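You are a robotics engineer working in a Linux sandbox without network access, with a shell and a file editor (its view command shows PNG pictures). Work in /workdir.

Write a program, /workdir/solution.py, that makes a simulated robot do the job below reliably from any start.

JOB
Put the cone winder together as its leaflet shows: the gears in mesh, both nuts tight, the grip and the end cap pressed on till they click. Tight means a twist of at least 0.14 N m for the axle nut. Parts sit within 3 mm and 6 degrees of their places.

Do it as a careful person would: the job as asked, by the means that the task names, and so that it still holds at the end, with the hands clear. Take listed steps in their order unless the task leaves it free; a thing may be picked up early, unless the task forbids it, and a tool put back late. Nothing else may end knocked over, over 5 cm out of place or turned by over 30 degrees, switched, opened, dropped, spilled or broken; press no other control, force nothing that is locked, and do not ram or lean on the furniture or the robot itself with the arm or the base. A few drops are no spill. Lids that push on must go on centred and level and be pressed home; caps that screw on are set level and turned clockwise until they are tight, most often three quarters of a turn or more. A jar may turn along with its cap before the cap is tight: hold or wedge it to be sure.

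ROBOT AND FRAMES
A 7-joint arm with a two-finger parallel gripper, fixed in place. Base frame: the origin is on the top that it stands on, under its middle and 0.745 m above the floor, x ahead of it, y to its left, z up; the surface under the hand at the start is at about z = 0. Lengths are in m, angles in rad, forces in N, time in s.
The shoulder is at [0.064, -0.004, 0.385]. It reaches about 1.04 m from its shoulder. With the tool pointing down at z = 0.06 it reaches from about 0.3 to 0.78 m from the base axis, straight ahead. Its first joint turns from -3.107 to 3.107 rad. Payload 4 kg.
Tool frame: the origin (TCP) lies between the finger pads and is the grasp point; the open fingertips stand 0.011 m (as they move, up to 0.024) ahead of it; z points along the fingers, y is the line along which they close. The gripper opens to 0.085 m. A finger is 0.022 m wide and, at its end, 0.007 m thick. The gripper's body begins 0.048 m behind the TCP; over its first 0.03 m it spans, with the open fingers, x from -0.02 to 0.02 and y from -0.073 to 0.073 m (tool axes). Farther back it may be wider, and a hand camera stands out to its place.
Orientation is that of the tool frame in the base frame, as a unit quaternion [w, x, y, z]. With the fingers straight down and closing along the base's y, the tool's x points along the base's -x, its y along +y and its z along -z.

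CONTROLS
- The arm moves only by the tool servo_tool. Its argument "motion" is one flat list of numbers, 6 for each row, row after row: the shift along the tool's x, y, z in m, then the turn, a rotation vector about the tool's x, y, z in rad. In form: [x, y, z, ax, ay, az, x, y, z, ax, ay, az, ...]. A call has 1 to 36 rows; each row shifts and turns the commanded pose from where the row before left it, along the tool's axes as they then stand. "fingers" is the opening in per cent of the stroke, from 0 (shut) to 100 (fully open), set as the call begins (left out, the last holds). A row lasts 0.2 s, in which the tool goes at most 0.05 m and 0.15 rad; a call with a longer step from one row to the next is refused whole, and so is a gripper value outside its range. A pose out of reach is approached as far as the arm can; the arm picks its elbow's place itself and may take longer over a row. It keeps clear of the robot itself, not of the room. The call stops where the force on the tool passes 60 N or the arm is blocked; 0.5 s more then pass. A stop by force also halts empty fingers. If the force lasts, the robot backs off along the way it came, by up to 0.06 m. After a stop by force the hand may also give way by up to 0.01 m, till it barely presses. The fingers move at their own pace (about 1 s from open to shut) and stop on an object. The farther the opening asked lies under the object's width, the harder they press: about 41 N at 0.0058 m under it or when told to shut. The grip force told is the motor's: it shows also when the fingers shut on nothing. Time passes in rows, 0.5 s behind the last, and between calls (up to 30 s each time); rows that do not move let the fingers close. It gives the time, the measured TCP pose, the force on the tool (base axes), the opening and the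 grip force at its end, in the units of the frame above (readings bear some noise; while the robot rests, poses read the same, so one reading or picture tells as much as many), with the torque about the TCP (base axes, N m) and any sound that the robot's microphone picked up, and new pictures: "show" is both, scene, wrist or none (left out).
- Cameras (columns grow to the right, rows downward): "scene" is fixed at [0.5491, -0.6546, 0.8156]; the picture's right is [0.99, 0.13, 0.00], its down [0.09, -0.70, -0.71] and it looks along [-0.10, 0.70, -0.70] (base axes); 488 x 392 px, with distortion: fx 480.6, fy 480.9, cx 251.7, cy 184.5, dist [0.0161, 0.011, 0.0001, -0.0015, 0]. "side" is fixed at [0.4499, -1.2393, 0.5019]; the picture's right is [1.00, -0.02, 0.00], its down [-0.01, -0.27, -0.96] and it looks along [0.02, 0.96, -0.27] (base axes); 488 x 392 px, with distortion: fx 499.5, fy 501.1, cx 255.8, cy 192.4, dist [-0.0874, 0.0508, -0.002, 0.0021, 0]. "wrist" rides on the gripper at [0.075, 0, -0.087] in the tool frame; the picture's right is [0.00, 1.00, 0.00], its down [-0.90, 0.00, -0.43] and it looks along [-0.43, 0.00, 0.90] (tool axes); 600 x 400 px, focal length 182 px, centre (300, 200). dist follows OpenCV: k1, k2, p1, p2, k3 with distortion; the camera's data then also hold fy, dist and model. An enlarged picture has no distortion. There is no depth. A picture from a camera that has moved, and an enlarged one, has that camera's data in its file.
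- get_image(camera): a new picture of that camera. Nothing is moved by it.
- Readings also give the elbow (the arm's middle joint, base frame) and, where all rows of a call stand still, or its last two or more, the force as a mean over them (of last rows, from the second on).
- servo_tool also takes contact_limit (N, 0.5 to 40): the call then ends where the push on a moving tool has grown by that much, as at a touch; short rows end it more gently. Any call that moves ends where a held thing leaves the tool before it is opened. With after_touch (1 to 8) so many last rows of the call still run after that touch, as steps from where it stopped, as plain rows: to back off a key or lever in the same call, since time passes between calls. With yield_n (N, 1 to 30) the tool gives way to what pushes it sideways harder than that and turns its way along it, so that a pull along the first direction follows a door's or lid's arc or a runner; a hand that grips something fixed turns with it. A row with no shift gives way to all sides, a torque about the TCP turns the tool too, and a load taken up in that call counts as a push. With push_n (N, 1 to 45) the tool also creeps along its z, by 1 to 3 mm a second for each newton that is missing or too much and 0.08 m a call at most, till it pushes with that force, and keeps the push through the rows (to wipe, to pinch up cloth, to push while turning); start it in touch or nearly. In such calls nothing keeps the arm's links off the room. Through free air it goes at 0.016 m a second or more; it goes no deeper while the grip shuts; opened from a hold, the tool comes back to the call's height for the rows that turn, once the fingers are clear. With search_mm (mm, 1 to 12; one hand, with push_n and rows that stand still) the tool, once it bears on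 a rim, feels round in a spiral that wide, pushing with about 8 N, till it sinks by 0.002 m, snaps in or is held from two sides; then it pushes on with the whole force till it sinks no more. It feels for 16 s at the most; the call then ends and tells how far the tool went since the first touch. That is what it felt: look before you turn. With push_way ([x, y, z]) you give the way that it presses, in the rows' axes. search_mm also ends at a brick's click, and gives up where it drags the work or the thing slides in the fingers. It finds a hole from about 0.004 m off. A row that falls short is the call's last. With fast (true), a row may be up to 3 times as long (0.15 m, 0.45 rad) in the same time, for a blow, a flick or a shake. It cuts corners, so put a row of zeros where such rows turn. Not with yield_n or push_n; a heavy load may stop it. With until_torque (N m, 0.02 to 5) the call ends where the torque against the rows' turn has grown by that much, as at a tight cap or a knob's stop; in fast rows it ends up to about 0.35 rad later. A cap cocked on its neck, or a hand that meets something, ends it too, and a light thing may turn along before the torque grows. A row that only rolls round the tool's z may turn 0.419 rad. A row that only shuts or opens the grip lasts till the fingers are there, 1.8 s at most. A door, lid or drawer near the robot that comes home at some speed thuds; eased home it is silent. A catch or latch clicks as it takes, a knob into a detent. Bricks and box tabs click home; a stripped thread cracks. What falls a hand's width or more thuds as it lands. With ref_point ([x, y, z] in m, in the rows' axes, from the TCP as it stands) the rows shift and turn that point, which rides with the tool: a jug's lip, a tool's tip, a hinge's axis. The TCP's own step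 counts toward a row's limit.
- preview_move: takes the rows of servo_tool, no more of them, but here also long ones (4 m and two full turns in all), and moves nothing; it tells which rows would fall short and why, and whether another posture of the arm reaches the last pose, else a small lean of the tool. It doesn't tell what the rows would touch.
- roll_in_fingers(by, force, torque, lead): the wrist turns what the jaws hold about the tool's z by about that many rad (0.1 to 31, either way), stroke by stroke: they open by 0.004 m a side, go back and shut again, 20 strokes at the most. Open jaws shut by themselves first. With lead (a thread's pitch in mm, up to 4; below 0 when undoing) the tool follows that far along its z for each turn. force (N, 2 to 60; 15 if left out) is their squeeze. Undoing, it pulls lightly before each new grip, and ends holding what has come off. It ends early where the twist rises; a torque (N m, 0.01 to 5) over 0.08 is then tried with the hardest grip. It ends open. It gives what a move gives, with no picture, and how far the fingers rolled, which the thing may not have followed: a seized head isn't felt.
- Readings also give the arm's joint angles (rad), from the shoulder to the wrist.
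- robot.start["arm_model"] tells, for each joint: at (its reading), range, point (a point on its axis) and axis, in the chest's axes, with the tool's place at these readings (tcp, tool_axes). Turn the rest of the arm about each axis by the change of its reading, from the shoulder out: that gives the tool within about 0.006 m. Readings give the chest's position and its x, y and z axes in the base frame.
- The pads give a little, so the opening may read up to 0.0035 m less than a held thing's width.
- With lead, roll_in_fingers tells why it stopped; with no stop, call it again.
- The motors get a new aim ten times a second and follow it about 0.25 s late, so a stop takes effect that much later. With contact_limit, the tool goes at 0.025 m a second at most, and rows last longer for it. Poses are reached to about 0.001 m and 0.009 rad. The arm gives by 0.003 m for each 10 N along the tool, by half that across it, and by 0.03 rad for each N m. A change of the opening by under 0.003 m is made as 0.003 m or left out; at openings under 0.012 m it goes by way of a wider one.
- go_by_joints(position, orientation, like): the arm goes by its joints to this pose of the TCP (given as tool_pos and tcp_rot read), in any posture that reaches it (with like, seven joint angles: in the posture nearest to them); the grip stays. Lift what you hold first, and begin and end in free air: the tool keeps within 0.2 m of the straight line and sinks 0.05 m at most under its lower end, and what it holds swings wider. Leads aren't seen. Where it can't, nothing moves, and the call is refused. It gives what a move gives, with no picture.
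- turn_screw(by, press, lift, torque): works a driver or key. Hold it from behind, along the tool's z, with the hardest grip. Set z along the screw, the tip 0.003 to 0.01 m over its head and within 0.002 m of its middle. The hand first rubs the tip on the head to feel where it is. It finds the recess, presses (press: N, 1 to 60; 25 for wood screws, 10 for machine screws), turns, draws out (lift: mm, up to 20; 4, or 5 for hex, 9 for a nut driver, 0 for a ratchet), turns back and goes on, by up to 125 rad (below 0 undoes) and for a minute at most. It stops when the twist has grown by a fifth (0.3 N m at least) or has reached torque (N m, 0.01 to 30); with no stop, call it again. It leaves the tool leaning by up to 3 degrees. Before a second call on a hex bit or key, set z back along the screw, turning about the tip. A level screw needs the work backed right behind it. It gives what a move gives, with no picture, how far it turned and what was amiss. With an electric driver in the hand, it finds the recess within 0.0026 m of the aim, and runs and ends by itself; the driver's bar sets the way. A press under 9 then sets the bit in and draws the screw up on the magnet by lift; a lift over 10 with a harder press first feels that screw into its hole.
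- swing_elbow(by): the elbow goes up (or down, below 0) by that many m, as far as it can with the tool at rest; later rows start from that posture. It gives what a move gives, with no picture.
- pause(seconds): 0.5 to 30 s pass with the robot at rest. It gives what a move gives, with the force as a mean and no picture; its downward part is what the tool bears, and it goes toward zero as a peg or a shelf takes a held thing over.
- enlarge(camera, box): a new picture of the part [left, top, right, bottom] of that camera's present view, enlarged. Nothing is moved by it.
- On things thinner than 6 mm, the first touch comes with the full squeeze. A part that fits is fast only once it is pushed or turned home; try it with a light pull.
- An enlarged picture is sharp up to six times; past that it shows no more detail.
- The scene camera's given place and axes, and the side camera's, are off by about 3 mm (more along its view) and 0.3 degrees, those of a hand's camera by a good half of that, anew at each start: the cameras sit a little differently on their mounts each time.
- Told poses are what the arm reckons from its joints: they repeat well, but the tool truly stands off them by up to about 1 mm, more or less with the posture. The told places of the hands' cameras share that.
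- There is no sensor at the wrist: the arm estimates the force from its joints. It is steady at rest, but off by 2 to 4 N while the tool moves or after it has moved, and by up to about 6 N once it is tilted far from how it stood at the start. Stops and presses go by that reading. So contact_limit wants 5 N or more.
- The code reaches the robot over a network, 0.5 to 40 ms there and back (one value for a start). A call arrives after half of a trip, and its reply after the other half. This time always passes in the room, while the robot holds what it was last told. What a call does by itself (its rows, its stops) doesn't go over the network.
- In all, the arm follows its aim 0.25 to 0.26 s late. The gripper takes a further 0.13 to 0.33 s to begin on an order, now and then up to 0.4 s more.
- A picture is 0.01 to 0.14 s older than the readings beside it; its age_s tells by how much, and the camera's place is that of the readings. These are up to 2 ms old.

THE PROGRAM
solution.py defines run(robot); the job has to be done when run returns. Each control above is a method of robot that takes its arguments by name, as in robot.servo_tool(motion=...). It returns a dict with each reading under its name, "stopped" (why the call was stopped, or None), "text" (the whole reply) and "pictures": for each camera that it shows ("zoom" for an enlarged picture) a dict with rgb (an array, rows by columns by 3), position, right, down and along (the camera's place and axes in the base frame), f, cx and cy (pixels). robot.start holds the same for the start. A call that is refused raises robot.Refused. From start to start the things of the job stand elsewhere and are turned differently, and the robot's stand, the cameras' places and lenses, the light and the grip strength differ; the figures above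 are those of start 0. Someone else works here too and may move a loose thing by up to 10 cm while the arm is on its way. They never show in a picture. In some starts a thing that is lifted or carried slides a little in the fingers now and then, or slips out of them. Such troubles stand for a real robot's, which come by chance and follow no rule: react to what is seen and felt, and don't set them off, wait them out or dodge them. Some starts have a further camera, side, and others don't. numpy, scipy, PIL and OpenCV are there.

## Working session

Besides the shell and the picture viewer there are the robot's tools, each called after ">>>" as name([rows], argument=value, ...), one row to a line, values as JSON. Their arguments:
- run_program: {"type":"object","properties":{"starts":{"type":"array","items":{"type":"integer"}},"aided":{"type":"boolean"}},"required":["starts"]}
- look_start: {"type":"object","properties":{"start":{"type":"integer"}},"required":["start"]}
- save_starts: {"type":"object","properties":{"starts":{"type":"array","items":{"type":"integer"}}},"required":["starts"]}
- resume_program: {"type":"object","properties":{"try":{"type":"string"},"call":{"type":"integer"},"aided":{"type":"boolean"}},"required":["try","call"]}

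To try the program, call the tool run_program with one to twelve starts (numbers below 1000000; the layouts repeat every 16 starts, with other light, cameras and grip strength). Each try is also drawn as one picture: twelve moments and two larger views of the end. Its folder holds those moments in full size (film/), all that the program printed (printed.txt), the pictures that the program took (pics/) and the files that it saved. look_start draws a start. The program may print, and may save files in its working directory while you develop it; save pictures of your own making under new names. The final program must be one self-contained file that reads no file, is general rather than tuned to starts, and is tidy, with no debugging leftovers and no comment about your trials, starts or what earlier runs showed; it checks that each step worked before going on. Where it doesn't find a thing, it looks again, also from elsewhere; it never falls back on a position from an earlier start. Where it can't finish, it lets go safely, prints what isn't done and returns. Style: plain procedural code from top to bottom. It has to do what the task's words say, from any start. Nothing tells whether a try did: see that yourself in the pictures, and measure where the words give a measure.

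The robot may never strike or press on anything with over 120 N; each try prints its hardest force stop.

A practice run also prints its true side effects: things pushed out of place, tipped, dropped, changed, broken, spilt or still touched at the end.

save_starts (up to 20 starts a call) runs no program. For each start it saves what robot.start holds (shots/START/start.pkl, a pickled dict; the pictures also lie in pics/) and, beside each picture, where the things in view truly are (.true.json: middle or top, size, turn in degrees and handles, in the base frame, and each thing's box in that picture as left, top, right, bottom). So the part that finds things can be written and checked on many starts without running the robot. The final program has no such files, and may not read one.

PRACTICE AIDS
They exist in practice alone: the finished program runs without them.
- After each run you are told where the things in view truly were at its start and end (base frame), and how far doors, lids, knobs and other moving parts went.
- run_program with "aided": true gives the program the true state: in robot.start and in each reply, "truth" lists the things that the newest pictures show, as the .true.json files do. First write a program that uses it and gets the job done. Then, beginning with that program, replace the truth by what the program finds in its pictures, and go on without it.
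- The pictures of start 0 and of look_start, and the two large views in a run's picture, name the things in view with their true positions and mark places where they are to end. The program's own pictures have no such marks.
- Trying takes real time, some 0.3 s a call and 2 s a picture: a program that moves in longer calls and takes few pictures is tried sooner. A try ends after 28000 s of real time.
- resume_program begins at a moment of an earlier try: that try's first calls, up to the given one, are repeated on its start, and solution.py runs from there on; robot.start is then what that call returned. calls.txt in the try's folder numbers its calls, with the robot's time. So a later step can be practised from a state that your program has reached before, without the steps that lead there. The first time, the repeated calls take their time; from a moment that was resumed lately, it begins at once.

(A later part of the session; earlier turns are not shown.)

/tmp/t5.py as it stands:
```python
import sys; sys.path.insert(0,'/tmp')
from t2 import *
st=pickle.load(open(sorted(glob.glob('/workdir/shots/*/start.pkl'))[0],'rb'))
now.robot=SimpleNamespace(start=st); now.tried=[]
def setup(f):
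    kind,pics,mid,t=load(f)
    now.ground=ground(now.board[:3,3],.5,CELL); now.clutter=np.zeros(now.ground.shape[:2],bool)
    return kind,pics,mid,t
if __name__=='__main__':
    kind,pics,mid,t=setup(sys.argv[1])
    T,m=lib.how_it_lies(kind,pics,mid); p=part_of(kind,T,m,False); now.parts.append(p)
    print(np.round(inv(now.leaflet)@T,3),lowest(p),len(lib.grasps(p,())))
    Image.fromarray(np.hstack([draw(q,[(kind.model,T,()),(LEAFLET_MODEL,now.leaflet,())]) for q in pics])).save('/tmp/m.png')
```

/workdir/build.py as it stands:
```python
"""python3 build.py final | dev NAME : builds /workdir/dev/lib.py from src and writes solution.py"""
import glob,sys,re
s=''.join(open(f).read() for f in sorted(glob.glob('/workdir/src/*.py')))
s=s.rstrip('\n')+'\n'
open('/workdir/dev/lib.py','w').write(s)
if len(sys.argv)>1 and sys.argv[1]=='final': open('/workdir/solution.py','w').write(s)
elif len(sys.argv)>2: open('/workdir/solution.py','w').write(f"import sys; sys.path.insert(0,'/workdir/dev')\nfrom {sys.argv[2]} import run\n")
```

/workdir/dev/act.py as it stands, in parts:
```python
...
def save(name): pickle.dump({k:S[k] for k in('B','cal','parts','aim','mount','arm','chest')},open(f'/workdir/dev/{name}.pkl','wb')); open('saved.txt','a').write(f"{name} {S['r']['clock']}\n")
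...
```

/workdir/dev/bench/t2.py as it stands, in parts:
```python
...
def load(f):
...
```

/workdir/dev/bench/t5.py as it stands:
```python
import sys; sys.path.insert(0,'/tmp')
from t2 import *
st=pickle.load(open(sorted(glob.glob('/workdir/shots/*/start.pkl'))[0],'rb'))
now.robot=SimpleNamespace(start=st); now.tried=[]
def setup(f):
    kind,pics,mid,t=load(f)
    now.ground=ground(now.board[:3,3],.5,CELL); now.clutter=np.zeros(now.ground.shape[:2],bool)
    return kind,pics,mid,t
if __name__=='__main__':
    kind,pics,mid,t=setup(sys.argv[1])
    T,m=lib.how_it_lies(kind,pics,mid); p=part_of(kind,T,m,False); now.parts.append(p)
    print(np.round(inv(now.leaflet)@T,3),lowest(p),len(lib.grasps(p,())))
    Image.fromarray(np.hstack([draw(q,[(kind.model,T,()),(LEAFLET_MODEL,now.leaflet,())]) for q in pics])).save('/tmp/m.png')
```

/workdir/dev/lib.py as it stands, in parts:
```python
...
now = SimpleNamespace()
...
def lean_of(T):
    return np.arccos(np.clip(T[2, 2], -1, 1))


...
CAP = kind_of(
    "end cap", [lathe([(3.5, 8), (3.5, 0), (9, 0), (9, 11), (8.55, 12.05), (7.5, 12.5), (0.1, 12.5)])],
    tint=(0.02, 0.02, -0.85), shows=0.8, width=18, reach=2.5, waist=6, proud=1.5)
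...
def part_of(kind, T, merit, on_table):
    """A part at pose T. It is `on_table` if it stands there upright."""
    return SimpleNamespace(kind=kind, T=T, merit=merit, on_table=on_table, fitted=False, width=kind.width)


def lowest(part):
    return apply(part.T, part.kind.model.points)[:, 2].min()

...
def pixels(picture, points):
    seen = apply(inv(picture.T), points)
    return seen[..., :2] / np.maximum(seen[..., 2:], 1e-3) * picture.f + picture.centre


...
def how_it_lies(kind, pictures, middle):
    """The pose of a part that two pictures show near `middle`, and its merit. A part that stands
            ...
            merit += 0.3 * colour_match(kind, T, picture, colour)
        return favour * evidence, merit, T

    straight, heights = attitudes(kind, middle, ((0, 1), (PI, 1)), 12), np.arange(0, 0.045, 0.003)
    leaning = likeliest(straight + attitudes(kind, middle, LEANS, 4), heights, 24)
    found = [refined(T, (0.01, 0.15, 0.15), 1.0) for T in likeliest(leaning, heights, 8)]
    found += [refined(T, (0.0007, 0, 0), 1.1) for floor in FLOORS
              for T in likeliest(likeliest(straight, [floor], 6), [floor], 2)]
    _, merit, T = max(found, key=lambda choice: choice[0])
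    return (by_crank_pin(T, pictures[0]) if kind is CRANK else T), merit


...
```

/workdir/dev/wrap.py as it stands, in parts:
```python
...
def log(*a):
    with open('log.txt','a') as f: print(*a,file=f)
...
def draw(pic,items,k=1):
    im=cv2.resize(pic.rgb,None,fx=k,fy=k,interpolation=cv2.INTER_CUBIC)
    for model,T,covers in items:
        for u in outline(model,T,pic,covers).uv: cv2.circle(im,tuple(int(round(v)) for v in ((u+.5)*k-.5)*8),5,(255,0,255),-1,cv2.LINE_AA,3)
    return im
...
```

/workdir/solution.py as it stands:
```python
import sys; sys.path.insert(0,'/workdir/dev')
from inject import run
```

```bash
cd /workdir; cat src/80_handle.py
```

```text
# ---------------------------------------------------------------- picking up and setting down

PAD = 0.011  # half the width of a finger pad
TILTS = (0, -0.25, 0.25, -0.4, 0.4, -0.55, 0.55, -0.7, 0.7, 0.85, 1.0)
ALL_ROUND = np.radians(np.arange(0, 360, 6))


def has_fallen(part):
    return lean_of(part.T) > 0.7


def opening_for(part):
    return part.width + (0.014 if has_fallen(part) else 0.0095)


def top_grasp(kind, T, yaw, tilt=0.0):
    """The hand's pose for holding a part from its top. A tilted hand takes a low part near the
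    lower corner of its pads."""
    corner = np.clip(0.02 * tilt, -0.009, 0.009) * (kind.height - kind.reach < 0.012)
    height = kind.reach - abs(corner) / 9 + (PAD - abs(corner)) * abs(np.sin(tilt)) * (kind.reach < 0.016)
    return T @ hand_pose((0, 0, height), yaw, tilt) @ pose((corner, 0, -fingertip(kind.width)))


def top_yaws(kind, tilt):
    """The fingers close on flats of the crank gear's hub, beside its pin, and beside the guide's eye."""
    if kind is CRANK:
        return np.radians([-36, 0, 36, 144, 180, 216])
    if kind is GUIDE:
        return np.radians([90, 270] if abs(tilt) < 0.5 else [0, 90, 180, 270])
    return ALL_ROUND


def fallen_grasp(part, yaw, tilt):
    """The hand's pose for holding a fallen part by its waist."""
    corner = np.clip(0.005 * tilt, -0.003, 0.003)
    x, y, z = apply(part.T, (0, 0, part.kind.waist))
    z = max(z - 0.006, lowest(part) + 0.0025 + (PAD - abs(corner)) * abs(np.sin(tilt)))
    return hand_pose((x, y, z), yaw, tilt) @ pose((corner, 0, -fingertip(part.width)))


def width_between_pads(part, G):
    x, y, z = apply(inv(G) @ part.T, part.kind.model.points).T
    between = (np.abs(x) < PAD) & (z > -0.012) & (z < fingertip(part.width))
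    return np.ptp(y[between]) if has_fallen(part) and between.any() else part.width


def way_down(part, grasp, most_tilt=1.3):
    """How the hand best puts down a part that it holds so: upright if it can, else on its side, else
    as it is. Gives a cost, and the hand's pose with the part over the origin."""
    kind, body = part.kind, hand_skin(opening_for(part))
    square = spun(grasp, np.arctan2(-grasp[1, 0], grasp[1, 1]))
    leans = [(0, 0), (1.5, PI / 2), (1.5, -PI / 2), (0 if kind in REVERSIBLE else 3, PI)]
    choices = [(cost, pose(turn=(0, lean, 0)) @ inv(square)) for cost, lean in sorted(leans)]
    for cost, G in choices * int(abs(grasp[1, 2]) < 0.7) + [(4, hand_pose((0, 0, 0), 0))]:
        G = pose(-apply(G @ grasp, kind.middle)) @ G
        foot, finger = apply(G @ grasp, kind.skin)[:, 2].min(), apply(G, body)[:, 2].min() - 0.002
        tilt = np.arctan2(G[2, 0], -G[2, 2])
        if cost == 4 or (foot - finger < 0.009 * most_tilt and -0.7 * most_tilt < tilt < most_tilt):
            return cost, raised(G, -min(foot, finger))


def over(G, kind):
    """The hand's pose above G from where it looks before it goes down."""
    return raised(G, max(0.15 - G[2, 3], kind.height - kind.reach + 0.03))


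def rating_for(part):
    """A function that rates a pose of the hand by the room it has and by the arm's ease; -inf if it
    can't be used. Poses like one that has been tried before rate low."""
    things, body = obstacles(but=None if has_fallen(part) else part), hand_skin(opening_for(part))
    clutter = now.ground[now.clutter]
    clutter = cKDTree(np.concatenate([np.zeros((1, 3)), *(clutter + (0, 0, z) for z in (0.01, 0.03, 0.05))]))

    def rating(G):
        if not (roughly_in_reach(G) and roughly_in_reach(raised(G, max(0, 0.19 - G[2, 3])))):
            return -np.inf
        points = apply(G, body)
        room = clearance(things, points, 0.02) if points[:, 2].min() > 0.001 else 0
        if room < 0.002:
            return -np.inf
        joints = rough_posture(G)
        near_base, stretched = max(0.0, joints[3] - 2.1), max(0.0, 0.75 - joints[3])
        from_clutter = clutter.query(points[points[:, 2] < 0.07], distance_upper_bound=0.02)[0].min(initial=0.02)
        repeats = sum(apart(G, F) < 0.02 and norm(turn_of(G @ inv(F))) < 0.3 for F in now.tried)
        return (50 * room + 500 * min(room, 0.006) + 60 * from_clutter
                - (0.15 + 3 * near_base) * abs(joints[6]) - 4 * (near_base + stretched + repeats))

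    return rating


def ranked(hands, part, worth=lambda G: 0.0):
    """Those of the hand's poses that can be used, the best first."""
    rated = [(merit + worth(G), G) for merit, G in zip(map(rating_for(part), hands), hands) if merit > -np.inf]
    return [G for _, G in sorted(rated, key=lambda choice: -choice[0])]


def fallen_grasps(part):
    """The hand's poses that close squarely across a fallen part."""
    along = np.arctan2(part.T[1, 2], part.T[0, 2])
    yaws = ALL_ROUND if lean_of(part.T) > 2.9 else (along, along + PI)
    return [fallen_grasp(part, yaw, tilt) for tilt in TILTS for yaw in yaws]


def grasps(part, seats):
    """The ways to take a loose part, the best first. A standing part is best taken straight down and
    so that it can be seated, a fallen one so that it can be stood up."""
    kind, T = part.kind, part.T
    if has_fallen(part):
        askew = [fallen_grasp(part, yaw, tilt) for tilt in TILTS[:5] for yaw in ALL_ROUND if kind.size < 0.05]
        hands = fallen_grasps(part) + [G for G in askew if width_between_pads(part, G) < opening_for(part) - 0.004]
    else:
        hands = [top_grasp(kind, T, yaw, tilt) for tilt in TILTS for yaw in top_yaws(kind, tilt)]
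    hands += [G @ pose((aside, 0, 0)) for G in hands if G[2, 2] < -0.99 for aside in (-0.006, 0.006)]
    things, body = obstacles(but=part), hand_skin(opening_for(part))

    def worth(G):
        grasp = inv(G) @ T
        tilt, aside = PI - lean_of(grasp), abs(apply(grasp, (0, 0, kind.waist))[0])
        if has_fallen(part):
            return -4 * way_down(part, grasp)[0] - 10 * abs(grasp[1, 2]) - (PI - lean_of(G)) - 100 * aside
        if tilt > 0.1:
            return -2 - 3 * tilt
        if len(seats) > 2:
            return -300 * aside
        return -300 * aside + max((200 * clearance(things, apply(H, body), 0.008) if roughly_in_reach(H) else -1.0
                                   for H in (seat @ inv(grasp) for seat in seats)), default=0.0)

    return ranked([G for G in hands if abs(G[2, 1]) < 0.27 and part.width < 0.07], part, worth)


def go_over(hands, kind):
    """Goes above the first of the hand's poses that the arm can get down to, and returns it."""
    tried = []
    for G in hands:
        if len(tried) < 6 and all(norm(turn_of(G @ inv(H))) > 0.14 or apart(G, H) > 0.03 for H in tried):
            tried.append(G)
            if travel(over(G, kind)) and would_reach(G):
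                return G
    return None


def measure_loose(part):
    """Measures a loose part closely, with all around it. False if it isn't where it was."""
    kind, spin = part.kind, 0.1 * (part.kind.repeats > 0)
    take_stock(snap(part.T[:3, 3], 0.26))
    if part.on_table:
        there = [other for other in loose_parts(kind) if apart(other.T, part.T) < 0.012]
        if not there:
            return False
        now.parts = [part if other is there[0] else other for other in now.parts]
        part.T, spread = there[0].T, [0.003, 0.003, 0, 0, 0, spin]
    else:
        spread = [0.002, 0.002, 0, 0, 0, spin * (not has_fallen(part))]
    picture, covers = close_up(part), near_covers(part.T[:3, 3], part)
    T = best_of(kind.model, spins(kind, part.T) if part.on_table else [part.T], picture, 16, covers)[0]
    part.T, score, _ = fit(kind.model, T, [picture], spread, covers)
    if kind is CRANK:
        part.T = by_crank_pin(part.T, picture)
    if kind is COLLAR and part.on_table and fit(NUT.model, T, [picture], spread, covers)[1] > score:
        part.kind, part.width = NUT, NUT.width  # a nut that shines looks white
    elif score < 0.5 * kind.shows:
        mislay(part)
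    return score > 0.5 * kind.shows and part.kind is kind


def pick_up(part, seats=()):
    """Takes a loose part. True if it is in the fingers."""
    kind = part.kind
    set_fingers(opening_for(part))
    hands = grasps(part, seats)
    if not (hands and travel(over(hands[0], kind)) or look_down(part.T[:3, 3])):
        return False
    G = go_over(grasps(part, seats), kind) if measure_loose(part) else None
    if G is None:
        return False
    if move(raised(G, kind.height - kind.reach + 0.012)) and (feel_to(G, 10) or feel_to(G, 6)):
        width, may_turn = width_between_pads(part, G), has_fallen(part) and kind is not CONE
        set_fingers(0 if may_turn else width - kind.squeeze)
        if holds() and (may_turn or abs(now.reading["finger_gap"] - width) < 0.004):
            now.held, now.grasp = part, inv(tool()) @ part.T
            now.grasp[1, 3] -= apply(now.grasp, kind.middle)[1]
            part.on_table, part.width = False, width
            measure_held(slid=may_turn)
            move(raised(now.aim, 0.05), 0.015)
            return True
        set_fingers(opening_for(part))
        mislay(part)
    now.tried.append(G)
    move(over(G, kind))
    return False


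def measure_held(slid=True):
    """Measures how the part sits in the fingers, in which it may have slid or swung. True if it shows well."""
    part, kind = now.held, now.held.kind
    part.T = tool() @ now.grasp
    picture = close_up(part)
    pads = tool() @ pose(apply(now.grasp, (0, 0, kind.waist)))
    tapered = kind in (GRIP, SPINDLE, CONE)
    spread = [0.001 - 0.0008 * slid, 0.001, 0.003 * slid, 0.03 if tapered else 0.003, 0.03, 0.03 * (kind.repeats > 0)]

    def likeliest(poses):
        return max(poses, key=lambda T: best_shift(picture, outline(kind.model, T, picture), 6)[0])

    def swung(T, turn):
        return pads @ pose(turn=turn) @ inv(pads) @ T

    def in_step(T):
        return likeliest(spins(kind, T)) if kind.repeats > 2 else T

    T, score, _ = fit(kind.model, in_step(part.T), [picture], spread, search=12, frame=pads)
    if slid:
        U = in_step(likeliest([raised(part.T, -slide) for slide in np.arange(-0.004, 0.02, 0.002)]))
        U = likeliest([swung(U, (0, pitch, 0)) for pitch in np.arange(-0.48, 0.5, 0.06)])
        U = likeliest([swung(U, (roll * tapered, 0, 0)) for roll in np.arange(-0.16, 0.17, 0.04)])
        U, other_score, _ = fit(kind.model, U, [picture], spread, search=12, frame=pads)
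        margin = 0.25 if kind is CAP else 0.05  # the black cap shows badly between the black fingers
        T, score = (U, other_score) if other_score > score + margin else (T, score)
    part.score = score
    if score > 0.5 * kind.shows:
        part.T, now.grasp = T, inv(tool()) @ T
    return score > 0.5 * kind.shows


def let_go():
    """Opens the fingers and takes them up, clear of the part."""
    part, now.held = now.held, None
    set_fingers(opening_for(part))
    move(over(now.aim, part.kind))


def free_spots(kind):
    """Bare places on the table, well in reach and with room round them, each with its merit."""
    distance = norm((now.ground - SHOULDER)[..., :2], axis=-1)
    room = cv2.distanceTransform(np.uint8(~now.clutter), cv2.DIST_L2, 5) * CELL
    room = np.minimum(room, gaps(obstacles(), now.ground + (0, 0, 0.01), 0.2)) - kind.radius
    merit = 40 * np.minimum(room, 0.07) - 15 * np.abs(distance - 0.49) - 100 * ~(now.tabletop & (room > 0.012))
    spots = []
    while len(spots) < 14 and merit.max() > -50:
        cell = np.unravel_index(np.argmax(merit), merit.shape)
        spots.append((now.ground[cell], merit[cell]))
        merit[norm(now.ground - now.ground[cell], axis=-1) < 0.05] = -100
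    return spots


def next_grasps(part, cost, down):
    """For a part that the hand's pose `down` leaves lying, the grasps that would get it further upright."""
    lying = SimpleNamespace(kind=part.kind, T=down @ now.grasp, width=part.width)
    return [G for G in fallen_grasps(lying) if way_down(lying, inv(G) @ lying.T)[0] < cost] if cost else []


def set_down():
    """Puts the held part on a free spot of the table: upright if the hand can turn so far, else so
    that it can be stood up next time."""
    part, kind = now.held, now.held.kind
    measure_held()
    for _ in range(4):
        cost, down = way_down(part, now.grasp, 1.4)
        spots, better, rating = free_spots(kind), next_grasps(part, cost, down), rating_for(part)

        def spot_of(G):
            return min(spots, key=lambda spot: norm(spot[0] - apply(G @ now.grasp, kind.middle)))

        def worth(G):
            prospect = max([-10, *(rating(G @ inv(down) @ H) for H in better[:12])])
            return spot_of(G)[1] - 2 * abs(rough_posture(G)[6]) + 2 * prospect

        hands = [level(spot, yaw) @ down for spot, _ in spots for yaw in ALL_ROUND[::2]]
        G = go_over(ranked(hands, part, worth), kind)
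        if G is None:
            continue
        spot = spot_of(G)[0]
        take_stock(snap(spot, 0.26))
        measure_held()
        now.tried.append(G)
        down = way_down(part, now.grasp, 1.5)[1]
        G = level(spot, yaw_of(G) - yaw_of(down)) @ down
        room = clearance(obstacles(), apply(G @ now.grasp, kind.skin), 0.02)
        if room > 0.01 and norm(turn_of(G @ inv(now.aim))) < 0.3 and would_reach(G):
            move(raised(G, 0.025))
            feel_to(raised(G, -0.002), 6)
            let_go()
            mislay(part)
            return
    raise RuntimeError(f"there is no room to put the {kind.name} down")


def make_room(part):
    """Moves the nearest loose part away from one that the hand can't get at."""
    others = [other for other in now.parts if other is not part and not other.fitted]
    other = min(others, key=lambda other: apart(other.T, part.T), default=None)
    if other and apart(other.T, part.T) < other.kind.radius + 0.08 and pick_up(other):
        set_down()
```

```bash
cd /workdir; cat src/85_fit.py src/90_run.py; cat dev/full.py dev/inject.py; cat /tmp/t2.py
```

```text
# ---------------------------------------------------------------- fitting parts to their pins

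def on_board(at, height, yaw=0.0):
    return now.board @ level(np.r_[at, height] * MM, yaw)


def seats_for(step):
    """The poses in which a step's part may end. A gear's teeth fall between those of the gear before it."""
    kind, seat = step.kind, on_board(step.pin, step.seat)
    if kind is CRANK:
        return [seat]
    if kind is GUIDE:
        return [seat, spun(seat, PI)]
    if kind is IDLER or kind is SPINDLE:
        gear_before = of_kind(step.after)[0]
        turn = PI + (PI - step.after.repeats * yaw_of(inv(now.board) @ gear_before.T)) / kind.repeats
        return [spun(seat, turn + tooth * 2 * PI / kind.repeats) for tooth in range(kind.repeats)]
    if kind is GRIP:
        seat = level(apply(of_kind(CRANK)[0].T, np.r_[step.pin, 0] * MM) * (1, 1, 0) + (0, 0, step.seat * MM))
    return [spun(seat, yaw) for yaw in ALL_ROUND]


def above_seat(part, step):
    """How far a part stands above its seat; infinite if it is not on its pin."""
    seat = seats_for(step)[0]
    return (part.T - seat)[2, 3] if apart(part.T, seat) < 0.005 and lean_of(part.T) < 0.15 else np.inf


def pin_shift(step, top):
    """How far the top of a step's pin stands from where it is thought to be."""
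    base = of_kind(step.after)[0] if step.kind in (GRIP, CONE) else None
    model = PIN_ON_CRANK_MODEL if step.kind is GRIP else base.kind.model if base else BOARD_MODEL
    T, picture = base.T if base else now.board, snap(top - (0, 0, 0.008), 0.06)
    seen, score, _ = fit(model, T, [picture], [0.001, 0.001, 0.0002], near_covers(top, base), search=8)
    return pose((seen - T)[:3, 3] * (score > 0.3))


def stand_back(G):
    """A pose behind G from which the camera sees past the held part, as low as is clear."""
    kind, things = now.held.kind, obstacles()
    body = np.r_[hand_skin(kind.width), apply(now.grasp, kind.skin)]
    way = [G @ pose((-back, 0, 0)) for back in np.linspace(0, kind.radius + 0.02, 5)]
    swept = np.concatenate([apply(U, body) for U in way])
    clear = (lift for lift in np.arange(0, 0.1, 0.01) if clearance(things, swept + (0, 0, lift), 0.008) >= 0.008)
    return raised(way[-1], next(clear, 0.1))


def find_mesh(seat):
    """While a gear's teeth stand on its neighbour's, lifts it, turns it a little and tries again."""
    for step in (1, -1, 2, -2, 3, -3, 4, -4, 0):
        if not 0.003 < (now.held.T - seat)[2, 3] < 0.0145:
            return
        move(raised(now.aim, (seat - now.held.T)[2, 3] + 0.015), 0.005)
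        G = spun(seat, step * 2 * PI / now.held.kind.repeats / 9) @ inv(now.grasp)
        move(raised(G, 0.015))
        feel_to(G, 6)


def lower_on(step):
    """Carries the held part to its pin and lowers it. True if it came down to its seat; if not,
    it is drawn off the pin again."""
    part, kind = now.held, now.held.kind
    hands = ranked([seat @ inv(now.grasp) for seat in seats_for(step)], part)
    if not hands:
        return False
    seat = hands[0] @ now.grasp
    clear = (step.top - step.seat) * MM
    back = stand_back(raised(hands[0], clear + 0.012))
    if not travel(raised(back, max(0.0, OVER_PARTS - (back @ now.grasp)[2, 3]))):
        return False
    take_stock(snap(seat[:3, 3], 0.26))
    move(stand_back(raised(hands[0], clear + 0.012)))
    seat = pin_shift(step, raised(seat, clear)[:3, 3]) @ seat
    if not measure_held() or lean_of(now.grasp) < PI - 0.2:
        return False
    G, meshes = seat @ inv(now.grasp), kind is IDLER or kind is SPINDLE
    move(raised(G, max(now.aim[2, 3] - G[2, 3], clear + 0.008)))
    move(raised(G, clear + 0.003), 0.015)
    feel_to(G)
    if (part.T - seat)[2, 3] > kind.proud + 0.002:
        measure_held()
    if (part.T - seat)[2, 3] > (0.0135 if meshes else kind.proud + 0.002):
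        servo([now.aim] * 2, push_n=10, search_mm=3)
    if meshes:
        find_mesh(seat)
    if (part.T - seat)[2, 3] < kind.proud + 0.004:
        return True
    move(raised(now.aim, max(0.0, step.top * MM + 0.015 - part.T[2, 3])), 0.01)
    return False


def measure_on_pin(part, seat):
    """Measures a part that is thought to be at a seat. True if it shows well there."""
    kind = part.kind
    part.T = level(seat[:3, 3], yaw_of(part.T))
    picture = close_up(part)
    covers = [(BOARD_MODEL, now.board), *near_covers(seat[:3, 3], part)]
    T = level(seat[:3, 3], yaw_of(best_of(kind.model, spins(kind, part.T), picture, 6, covers)[0]))
    spread = [0.0005, 0.0005, 0.003, 0, 0, 0.05 * (kind.repeats > 0)]
    T, score, _ = fit(kind.model, T, [picture], spread, covers, search=10)
    part.score = score
    if score > 0.5 * kind.shows:
        part.T = by_crank_pin(T, picture) if kind is CRANK else T
    return score > 0.5 * kind.shows


def measure_gear(kind):
    """Measures how a fitted gear is turned."""
    step = next(step for step in STEPS if step.kind is kind)
    measure_on_pin(of_kind(kind)[0], on_board(step.pin, step.seat))


def check(part, step, proud=0.0):
    """Looks at a part that has been left on its pin. If it doesn't show there, it has to be looked for."""
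    if part.kind is GRIP:
        measure_gear(CRANK)
    part.merit = 3.0
    if not measure_on_pin(part, raised(seats_for(step)[0], proud)):
        mislay(part)


def put_on(part, step):
    """Takes a loose part to its pin and leaves it there. A part that can't go there as it is held
    is put down, to be taken afresh. False if the hand could not get hold of it."""
    if step.after in (CRANK, IDLER):
        gear_top = raised(of_kind(step.after)[0].T, 0.13)[:3, 3]
        travel(hand_pose(gear_top, bearing_of(gear_top)))
        measure_gear(step.after)
    if not pick_up(part, seats_for(step)):
        return False
    if lean_of(now.grasp) > PI - 0.1 and lower_on(step):
        let_go()
        check(part, step, part.kind.proud)
    else:
        set_down()
    return True


def press_till_click(part, seat):
    """Presses on top of a part with the shut fingertips, harder and harder. True once it has clicked."""
    top = raised(seat, part.kind.height)[:3, 3]
    set_fingers(0)
    G = go_over(ranked([hand_pose(top, yaw) @ pose((0, 0, -fingertip(0))) for yaw in ALL_ROUND], part), part.kind)
    if G is not None:
        move(raised(G, 0.012))
        feel_to(raised(G, -0.002), 6)
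        for depth in np.arange(0.003, 0.0125, 0.0015):
            if not now.clicked and now.reading["wrist_force"][2] < 34:
                move(raised(G, -depth))
        move(raised(G, 0.05), 0.015)
    set_fingers(opening_for(part))
    return now.clicked


def tighten(nut, seat):
    """Runs a nut down its thread with the fingers. True when it bears the full twist."""
    T, tight = raised(seat, np.clip((nut.T - seat)[2, 3], 0, NUT.proud)), False
    set_fingers(opening_for(nut))
    G = go_over(ranked([top_grasp(NUT, T, yaw) for yaw in ALL_ROUND], nut), NUT)
    if G is None:
        return False
    if move(raised(G, 0.02)) and feel_to(G):
        for _ in range(5):
            if not tight:
                note(now.robot.roll_in_fingers(by=25, force=15, torque=0.25, lead=1))
                now.aim, tight = tool(), "torque asked for" in (now.reading["stopped"] or "")
        set_fingers(opening_for(nut))
    move(over(now.aim, NUT))
    return tight


def install(step):
    """Carries out one step, looking each time at how far it has got: the part is put on its pin,
    made fast if it has to be, and seen to sit at its seat."""
    kind, fast, misses = step.kind, not step.kind.proud, 0
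    now.clicked = False
    for _ in range(24):
        part = find(kind)
        height = above_seat(part, step)
        try:
            if fast and abs(height) < 0.0035:
                part.fitted = True
                return
            if kind.proud and height < kind.proud + 0.004:
                fast = (tighten if kind is NUT else press_till_click)(part, seats_for(step)[0])
                check(part, step)
            elif not put_on(part, step):
                misses += 1
                if misses % 3 == 0:
                    make_room(part)
        except Slipped:
            move(raised(now.aim, 0.03))
    raise RuntimeError(f"the {kind.name} could not be fitted")


# ---------------------------------------------------------------- the job

def step_of(name, kind, pin, seat, top, after=None):
    """A step of the leaflet: a part goes over a pin whose `top` is so many mm high, down to its `seat`.
    Its place depends on the part that it comes `after`."""
    return SimpleNamespace(name=name, kind=kind, pin=pin, seat=seat, top=top, after=after)


STEPS = [
    step_of("collar on axle 1", COLLAR, AXLE_1, 18, 64.3),
    step_of("collar on axle 2", COLLAR, AXLE_2, 18, 64.3),
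    step_of("collar on axle 3", COLLAR, AXLE_3, 18, 66.8),
    step_of("crank gear", CRANK, AXLE_1, 28, 64.3),
    step_of("idler gear", IDLER, AXLE_2, 28, 64.3, after=CRANK),
    step_of("nut on axle 1", NUT, AXLE_1, 52.5, 64.3),
    step_of("nut on axle 2", NUT, AXLE_2, 52.5, 64.3),
    step_of("grip", GRIP, CRANK_PIN, 40, 64, after=CRANK),
    step_of("spindle", SPINDLE, AXLE_3, 28, 66.8, after=IDLER),
    step_of("roller", ROLLER, ROLLER_PIN, 18, 51.7),
    step_of("end cap", CAP, ROLLER_PIN, 43.7, 51.7),
    step_of("yarn guide", GUIDE, DOWELS, 18, 30.5),
    step_of("cone", CONE, AXLE_3, 47.7, 127.2, after=SPINDLE),
]


def withdraw():
    """Puts down whatever the hand still holds, and takes it up, clear of everything."""
    try:
        if now.held:
            set_down()
    except (Slipped, RuntimeError):
        if now.held:
            feel_to(raised(now.aim, -lowest(now.held)), 6)
            let_go()
    move(raised(now.aim, max(0.0, 0.25 - now.aim[2, 3])))


def begin(robot):
    now.robot, now.reading = robot, robot.start
    now.aim, now.held, now.clicked = tool(), None, False
    now.parts, now.mislaid, now.tried = [], [], []
    now.board = now.leaflet = pose((0, 10, 0))  # out of the way until they are found
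    now.mount = inv(tool()) @ picture_from(robot.start["pictures"]["wrist"]).T


def run(robot):
    begin(robot)
    to_do = list(STEPS)
    try:
        now.board = find_board()
        survey()
        while to_do:
            install(to_do[0])
            to_do.pop(0)
        print("The cone winder is put together.")
    except (RuntimeError, robot.Refused) as trouble:
        print(f"Stopped: {trouble}. Not done: {', '.join(step.name for step in to_do)}.")
    withdraw()
from wrap import *
import lib,functools,traceback
def f3(v,k=1e3,n=1): return np.round(np.asarray(v)*k,n).tolist()
def brief(v):
    if isinstance(v,SimpleNamespace): return getattr(v,'name',None) or (v.kind.name if hasattr(v,'kind') else 'pic')
    if isinstance(v,np.ndarray) and v.shape==(4,4): return f"T{f3(v[:3,3])} yaw {np.degrees(yaw_of(v)):.1f} lean {np.degrees(lean_of(v)):.1f}"
    if isinstance(v,np.ndarray): return f3(v)
    if isinstance(v,list): return f"[{len(v)}]"
    if isinstance(v,tuple): return tuple(brief(u) for u in v)
    if isinstance(v,(float,np.floating)): return round(float(v),4)
    return v
def truths(kind): return [t for t in (now.robot.truth or []) if NAMES.get(t['name']) is kind]
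def true_of(part):
    c=truths(part.kind)
    if not c: return ''
    m=apply(part.T,(0,0,part.kind.height/2)); t=min(c,key=lambda t:norm(t['centre']-m))
    return f"TRUE-d {f3(t['centre']-m)} yaw {t['yaw']} tilt {t['tilt']}"
last=[None]; QUIET=False
def traced(name,after=None):
    fn=getattr(lib,name)
    def w(*a,**k):
        b=(now.grasp.copy() if now.held else None,now.held,len(now.parts)); t=time.process_time()
        r=fn(*a,**k)
        log('##',now.robot.n,round(now.reading['clock']),name,*[brief(v) for v in a],'->',brief(r),*(after(a,r,b) if after else ()))
        return r
    setattr(lib,name,w)
_snap=lib.snap
def snap(*a): last[0]=_snap(*a); return last[0]
lib.snap=snap
def bare(p): p=SimpleNamespace(**vars(p)); p.slopes={}; return p
def state(): return dict(board=now.board,leaflet=now.leaflet,table=now.table,parts=[(p.kind.name,p.T,p.fitted,p.on_table) for p in now.parts],truth=now.robot.truth)
def shown(part,extra=None):
    n=dump(draw(last[0],[(part.kind.model,part.T,())]))
    pickle.dump((part.kind.name,part.T,bare(last[0]),now.held is part,part.fitted,now.board,extra),open(f'dbg_{n:03d}.pkl','wb')); return 'dbg',n
def a_held(a,r,b):
    p=now.held; return 'score',round(p.score,2),'grasp',f3(now.grasp[:3,3]),'d',f3((now.grasp-b[0])[:3,3]),f3(turn_of(now.grasp@inv(b[0])),57.3),true_of(p),*shown(p,(b[0],p.width))
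def a_lies(a,r,b):
    kind,pics,mid=a; p=part_of(kind,r[0],r[1],False)
    n=dump(np.hstack([draw(q,[(kind.model,r[0],())])[:,100:500] for q in pics]))
    pickle.dump((kind.name,[bare(q) for q in pics],mid,state()),open(f'lie_{n:03d}.pkl','wb'))
    return 'low',f3(lowest(p)),true_of(p),'dbg',n
_note=lib.note
def note(reading):
    p=now.held
    try: _note(reading)
    except Slipped:
        log('## LOST',now.robot.n,p.kind.name,brief(tool()),'board',f3(apply(inv(now.board),tool()[:3,3]))); QUIET or print('LOST',now.robot.n,p.kind.name,f3(tool()[2,3]))
        raise
lib.note=note
traced('find_board'); traced('survey',lambda a,r,b:[p.kind.name[:4] for p in now.parts]); traced('find',lambda a,r,b:(brief(r.T),)); traced('go_over'); traced('pick_up'); traced('set_down'); traced('pin_shift')
traced('lower_on',lambda a,r,b:('left',f3(b[1].T[2,3]-a[0].seat*MM))); traced('tighten'); traced('press_till_click'); traced('mislay'); traced('make_room'); traced('how_it_lies',a_lies)
traced('inspect',lambda a,r,b:('added' if len(now.parts)>b[2] else 'no',))
traced('measure_loose',lambda a,r,b:(brief(a[0].T),true_of(a[0]),*shown(a[0])))
traced('measure_held',a_held)
traced('measure_on_pin',lambda a,r,b:('score',round(a[0].score,2),f3((a[0].T-a[1])[:3,3]),round(np.degrees(yaw_of(inv(now.board)@a[0].T)),1),true_of(a[0]),*shown(a[0])))
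def run(robot):
    t=time.time()
    try: lib.run(Logged(robot))
    except Exception: print(traceback.format_exc()[-900:])
    print('calls',now.robot.n,'sim',now.reading['clock'],'real',round(time.time()-t))
from full import *
import full
S=SimpleNamespace(armed=False,rng=None,step=None,n=0)
P_DROP=.6
_install=lib.install
def install(step):
    S.armed=S.rng.random()<P_DROP; S.step=step; n=now.robot.n; was=S.armed
    try: _install(step)
    finally: log('## STEP',0,'done',step.name,was,now.robot.n-n)
    if was: print(step.kind.name[:5],now.robot.n-n,end='; ')
lib.install=install
_hop=lib.hop
def hop(T,joints):
    if S.armed and now.held and now.held.kind is S.step.kind:
        S.armed=False; f=0 if S.rng.random()<.5 else S.rng.random()
        if f:
            q=np.array(now.reading['joint angles'])*(1-f)+f*joints; _hop(forward(q)[0],q)
        kind=now.held.kind; at=now.held.T[:3,3].copy(); gap=now.reading['finger_gap']
        try: servo([now.aim]*3,fingers=(gap+.012)/.085*100)
        finally:
            now.robot.get_image(camera='scene'); t=min(truths(kind),key=lambda t:norm((t['centre']-at)[:2]),default=None)
            log('## DROPPED',kind.name,f3(apply(inv(now.board),at),n=0),'to',t and (f3(apply(inv(now.board),t['centre']),n=0),t['tilt']))
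    return _hop(T,joints)
lib.hop=hop
full.QUIET=True
def run(robot):
    S.rng=np.random.default_rng(int(robot.start['pictures']['scene']['rgb'].sum())); full.run(robot)
import sys,glob,re,pickle,time
sys.path.insert(0,'/workdir/dev')
from wrap import *
import lib
K={k.name:k for k in KINDS}
def load(f):
    name,pics,mid,st=pickle.load(open(f,'rb'))
    now.board,now.leaflet,now.table=st['board'],st['leaflet'],st['table']; now.held=None
    now.parts=[]
    for n,T,fitted,on in st['parts']:
        p=part_of(K[n],T,1,on); p.fitted=fitted; now.parts.append(p)
    tr=[t for t in st['truth'] or [] if NAMES.get(t['name']) is K[name]]
    t=min(tr,key=lambda t:norm(t['centre']-mid),default=None)
    return K[name],pics,mid,t
if __name__=='__main__':
  for f in sorted(sum([glob.glob(a) for a in sys.argv[1:]],[])):
    kind,pics,mid,t=load(f); t0=time.time()
    T,m=lib.how_it_lies(kind,pics,mid)
    print(f[-24:],kind.name,'lean %.1f m %.2f'%(np.degrees(lean_of(T)),m),t and (np.round((t['centre']-apply(T,(0,0,kind.height/2)))*1e3,1),t['tilt']),'%.1fs'%(time.time()-t0))
```

```bash
cd /workdir; cat > /tmp/t19.py <<'E'
import sys,glob,pickle
sys.path.insert(0,'/tmp')
from t2 import *
for f in sorted(glob.glob('/workdir/runs/0[23]*/lie_*.pkl')+glob.glob('/workdir/runs/0[23]*/*/lie_*.pkl')):
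    try: kind,pics,mid,t=load(f)
    except Exception as e: continue
    if kind is CAP: print(f,t and (np.round((t['centre']-mid)*1e3),t['tilt']))
E
python3 /tmp/t19.py; cat /tmp/t18.py; cat dev/wrap.py; cat /tmp/reg.txt
```

```text
/workdir/runs/031_start149/lie_100.pkl (array([-1.,  1.,  0.]), 0)
/workdir/runs/031_start149/lie_105.pkl (array([-1.,  1.,  1.]), 0)
/workdir/runs/031_start150/lie_085.pkl (array([-185.,  212.,    5.]), 0)
/workdir/runs/031_start150/lie_086.pkl (array([ 32., 147.,   7.]), 0)
/workdir/runs/031_start150/lie_087.pkl (array([-132.,  148.,  -10.]), 0)
/workdir/runs/031_start150/lie_089.pkl (array([-185.,  212.,    4.]), 0)
/workdir/runs/031_start150/lie_090.pkl (array([ 42., 150., -23.]), 0)
/workdir/runs/031_start150/lie_091.pkl (array([-43., 148.,  -5.]), 0)
/workdir/runs/031_start150/lie_092.pkl (array([-131.,  148.,   -5.]), 0)
/workdir/runs/031_start150/lie_093.pkl (array([-354.,  146.,  -10.]), 0)
/workdir/runs/031_start150/lie_094.pkl (array([-4.,  0., 14.]), 0)
/workdir/runs/031_start156/lie_104.pkl (array([-0., -0.,  1.]), 0)
/workdir/runs/032_start161/lie_080.pkl (array([ 0., -3.,  2.]), 0)
/workdir/runs/032_start165/lie_080.pkl (array([ 4.,  3., 12.]), 0)
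/workdir/runs/032_start168/lie_090.pkl (array([-0.,  1., -2.]), 0)
/workdir/runs/032_start168/lie_100.pkl (array([  5.,   6., -37.]), 87)
/workdir/runs/032_start168/lie_101.pkl (array([-12., 175.,   3.]), 87)
/workdir/runs/032_start168/lie_102.pkl (array([184.,  47.,  21.]), 87)
/workdir/runs/032_start172/lie_091.pkl (array([ 2., -1.,  1.]), 87)
/workdir/runs/032_start172/lie_098.pkl (array([ 0., -0.,  2.]), 87)
/workdir/runs/032_start172/lie_100.pkl (array([ 0., -0.,  3.]), 87)
/workdir/runs/032_start172/lie_102.pkl (array([ 0., -1.,  1.]), 87)
/workdir/runs/032_start172/lie_104.pkl (array([ 0., -1.,  0.]), 87)
/workdir/runs/032_start172/lie_106.pkl (array([-0., -1., -2.]), 90)
/workdir/runs/032_start172/lie_108.pkl (array([-0., -2., -2.]), 90)
/workdir/runs/032_start172/lie_110.pkl (array([-1., -1., -2.]), 90)
/workdir/runs/032_start172/lie_116.pkl (array([ 2., -1.,  6.]), 87)
/workdir/runs/032_start172/lie_121.pkl (array([ 1., -1., 10.]), 180)
/workdir/runs/032_start172/lie_128.pkl None
/workdir/runs/032_start172/lie_135.pkl None
/workdir/runs/032_start172/lie_138.pkl (array([ 1., -1.,  3.]), 0)
import sys; sys.path.insert(0,'/tmp')
from t5 import *
rows=[]
for f in sys.argv[1:]:
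    kind,pics,mid,t=setup('/workdir/runs/'+f+'.pkl'); ims=[]
    for p in pics:
        u=np.int32(np.clip(pixels(p,mid),60,(540,340))); c=p.rgb[u[1]-60:u[1]+60,u[0]-60:u[0]+60]
        ims.append(cv2.resize(np.uint8(np.clip(np.log(c+4.)*70-90,0,255)),None,fx=2,fy=2,interpolation=cv2.INTER_CUBIC))
    rows.append(np.vstack(ims))
Image.fromarray(np.hstack(rows)).save('/tmp/m.png')
import numpy as np, pickle, time, cv2, lib
from lib import *
from PIL import Image
NAMES={'white spacer collar':COLLAR,'large crank gear':CRANK,'dark idler gear':IDLER,'geared spindle':SPINDLE,'empty green card cone':CONE,'yarn guide':GUIDE,'blue tension roller':ROLLER,'axle nut':NUT,'red crank grip':GRIP,'black end cap':CAP}
def log(*a):
    with open('log.txt','a') as f: print(*a,file=f)
class Logged:
    def __init__(s,robot): s.r=robot; s.start=robot.start; s.Refused=robot.Refused; s.n=0; s.truth=robot.start.get('truth'); s.all=list(s.truth or [])
    def __getattr__(s,name):
        def call(**kw):
            show={k:(v if k not in('motion','position','orientation','like','box') else len(v)//6 if k=='motion' else '') for k,v in kw.items() if k not in('position','orientation','like','box')}
            try: r=getattr(s.r,name)(**kw)
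            except s.Refused as e: log('REFUSED',name,show,e); raise
            s.n+=1
            if r.get('truth') is not None: s.truth=r['truth']
            skip=('chest','elbow','joints','tcp_rot','mean force','moment')
            log(s.n,name,show,'' if name in('enlarge','get_image') else ' | '.join(l for l in r['text'].split('\n') if not l.startswith(skip)).replace('wrist_force','F').replace('finger_','').replace('gripper_force','grip').replace('joint angles','q').replace('tool_pos','p').replace('clock','t'))
            return r
        return call
def draw(pic,items,k=1):
    im=cv2.resize(pic.rgb,None,fx=k,fy=k,interpolation=cv2.INTER_CUBIC)
    for model,T,covers in items:
        for u in outline(model,T,pic,covers).uv: cv2.circle(im,tuple(int(round(v)) for v in ((u+.5)*k-.5)*8),5,(255,0,255),-1,cv2.LINE_AA,3)
    return im
count=[0]
def dump(im):
    count[0]+=1; Image.fromarray(im).save(f"dbg_{count[0]:03d}.jpg",quality=90); return count[0]
```

```bash
cd /workdir; python3 build.py dev full; cat > /tmp/t20.py <<'E'
import sys; sys.path.insert(0,'/tmp')
from t2 import *
rows=[]
for f in sys.argv[1:]:
    kind,pics,mid,t=load('/workdir/runs/'+f+'.pkl'); ims=[]
    for p in pics:
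        c=t['centre'] if t else mid
        u=np.int32(np.clip(pixels(p,c),75,(525,325))); c=p.rgb[u[1]-75:u[1]+75,u[0]-75:u[0]+75]
        ims.append(cv2.resize(np.uint8(np.clip(np.log(c+4.)*75-110,0,255)),None,fx=2,fy=2,interpolation=cv2.INTER_CUBIC))
        print(f,p.f,round(norm(p.T[:3,3]-mid),3),np.percentile(c,[1,10,50]))
    rows.append(np.vstack(ims))
Image.fromarray(np.hstack(rows)).save('/tmp/m.png')
E
python3 /tmp/t20.py 032_start172/lie_091 032_start172/lie_106 032_start172/lie_116 032_start172/lie_121 032_start172/lie_138 031_start149/lie_100
```

```text
032_start172/lie_091 1094.1 0.422 [ 25.  61. 131.]
032_start172/lie_091 1094.1 0.421 [ 24.99  85.   139.  ]
032_start172/lie_106 1094.6 0.419 [ 28.  94. 154.]
032_start172/lie_106 1094.1 0.418 [ 24.  92. 149.]
032_start172/lie_116 1094.1 0.426 [ 26.  81. 139.]
032_start172/lie_116 1094.6 0.426 [ 24.  96. 150.]
032_start172/lie_121 1094.1 0.432 [ 17.  87. 154.]
032_start172/lie_121 1094.1 0.432 [ 15.  80. 151.]
032_start172/lie_138 1094.6 0.424 [ 36.  82. 147.]
032_start172/lie_138 1094.1 0.426 [ 25.  76. 148.]
031_start149/lie_100 1094.1 0.43 [ 35.  71. 165.]
031_start149/lie_100 1094.1 0.43 [ 27.  59. 157.]
```

View /tmp/m.png

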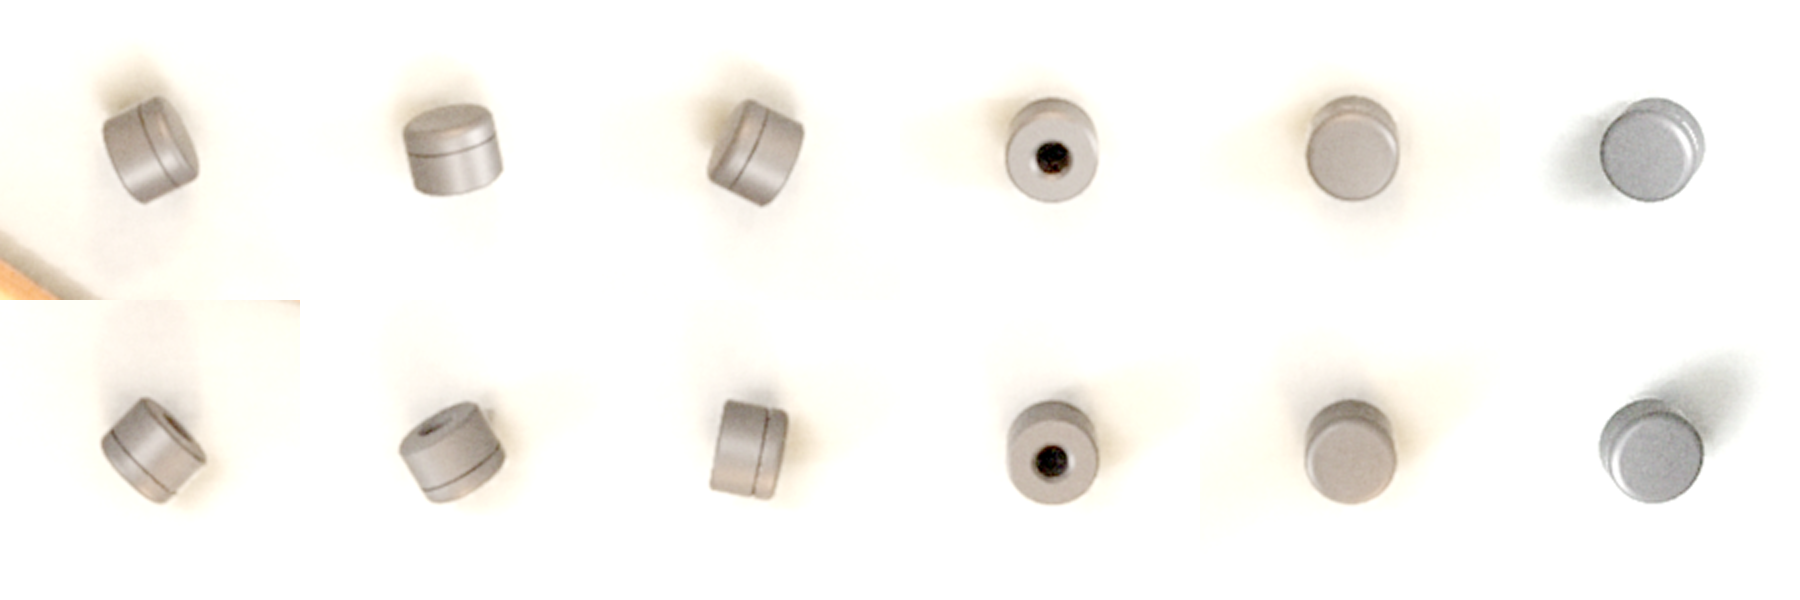

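```bash
cd /workdir; cat > /tmp/t21.py <<'E'
import sys; sys.path.insert(0,'/tmp')
from t2 import *
import inspect as I
src=I.getsource(lib.how_it_lies).replace("    _, merit, T = max(","    now.found=found\n    _, merit, T = max(")
exec(src,lib.__dict__)
rows=[]
for f in sys.argv[1:]:
    kind,pics,mid,t=load('/workdir/runs/'+f+'.pkl'); ims=[]
    T,m=lib.how_it_lies(kind,pics,mid)
    print(f,t and t['tilt'])
    for e,m,U in sorted(now.found,key=lambda c:-c[0])[:9]: print('   %.0f %.2f lean %.0f bear %.0f low %.1f'%(e,m,np.degrees(lean_of(U)),np.degrees(np.arctan2(U[1,2],U[0,2])),lowest(part_of(kind,U,1,0))*1e3))
    for p in pics:
        c=t['centre'] if t else mid
        u=np.int32(np.clip(pixels(p,c),50,(550,350))); c=draw(p,[(kind.model,T,())],3)[3*u[1]-150:3*u[1]+150,3*u[0]-150:3*u[0]+150]
        ims.append(c)
    rows.append(np.vstack(ims))
Image.fromarray(np.hstack(rows)).save('/tmp/m.png')
E
python3 /tmp/t21.py 032_start172/lie_091 032_start172/lie_106 032_start172/lie_116 032_start172/lie_121 032_start172/lie_138 031_start149/lie_100
```

```text
032_start172/lie_091 87
   448 1.02 lean 0 bear 0 low -0.4
   422 1.05 lean 5 bear -166 low -2.6
   415 1.06 lean 13 bear 160 low -2.6
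   415 1.06 lean 13 bear 155 low -2.3
   406 1.04 lean 9 bear -113 low -3.3
   385 1.00 lean 15 bear -22 low -1.3
   378 0.89 lean 180 bear 0 low -0.7
   375 0.94 lean 6 bear 36 low -2.0
   374 0.97 lean 16 bear -162 low -2.4
032_start172/lie_106 90
   491 1.07 lean 0 bear 0 low -0.2
   488 1.20 lean 15 bear 148 low 0.1
   486 1.20 lean 15 bear 141 low -0.3
   479 1.18 lean 18 bear -21 low -1.0
   478 1.19 lean 14 bear 126 low -0.6
   474 1.15 lean 7 bear 169 low -0.9
   453 1.02 lean 180 bear 0 low -0.6
   443 1.07 lean 1 bear -178 low -0.8
   440 1.11 lean 26 bear 138 low -5.3
032_start172/lie_116 87
   518 1.30 lean 96 bear -178 low -0.6
   485 1.34 lean 88 bear 0 low -0.9
   396 0.99 lean 4 bear 31 low -4.1
   394 0.91 lean 0 bear 0 low -0.5
   360 0.94 lean 14 bear 72 low -1.8
   352 0.92 lean 16 bear 111 low -1.9
   351 0.92 lean 15 bear 80 low -2.1
   345 0.91 lean 12 bear -47 low -1.4
   341 0.82 lean 180 bear 0 low -0.6
032_start172/lie_121 180
   673 1.41 lean 0 bear 0 low 0.9
   635 1.37 lean 180 bear 0 low -0.3
   614 1.41 lean 1 bear -12 low 1.1
   614 1.41 lean 1 bear 31 low 1.1
   614 1.41 lean 1 bear 46 low 1.1
   613 1.41 lean 0 bear -7 low 1.1
   612 1.41 lean 0 bear 77 low 1.1
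   612 1.41 lean 0 bear -74 low 1.1
   611 1.41 lean 0 bear 136 low 1.2
032_start172/lie_138 0
   694 1.42 lean 0 bear 0 low -0.2
   635 1.43 lean 1 bear -57 low -0.4
   635 1.43 lean 1 bear -77 low -0.4
   634 1.43 lean 1 bear -25 low -0.5
   634 1.43 lean 1 bear -14 low -0.4
   633 1.42 lean 1 bear -79 low -0.3
   633 1.42 lean 1 bear -121 low -0.4
   632 1.42 lean 0 bear 13 low -0.3
   632 1.42 lean 1 bear -143 low -0.4
031_start149/lie_100 0
   761 1.46 lean 0 bear 0 low 0.5
   691 1.45 lean 1 bear -171 low 0.5
   691 1.45 lean 1 bear 115 low 0.6
   691 1.45 lean 1 bear 163 low 0.5
   688 1.45 lean 2 bear 153 low 0.4
   687 1.45 lean 2 bear 141 low 0.5
   683 1.43 lean 1 bear -86 low 0.5
   677 1.42 lean 1 bear -53 low 0.5
   671 1.41 lean 2 bear -20 low 0.5
```

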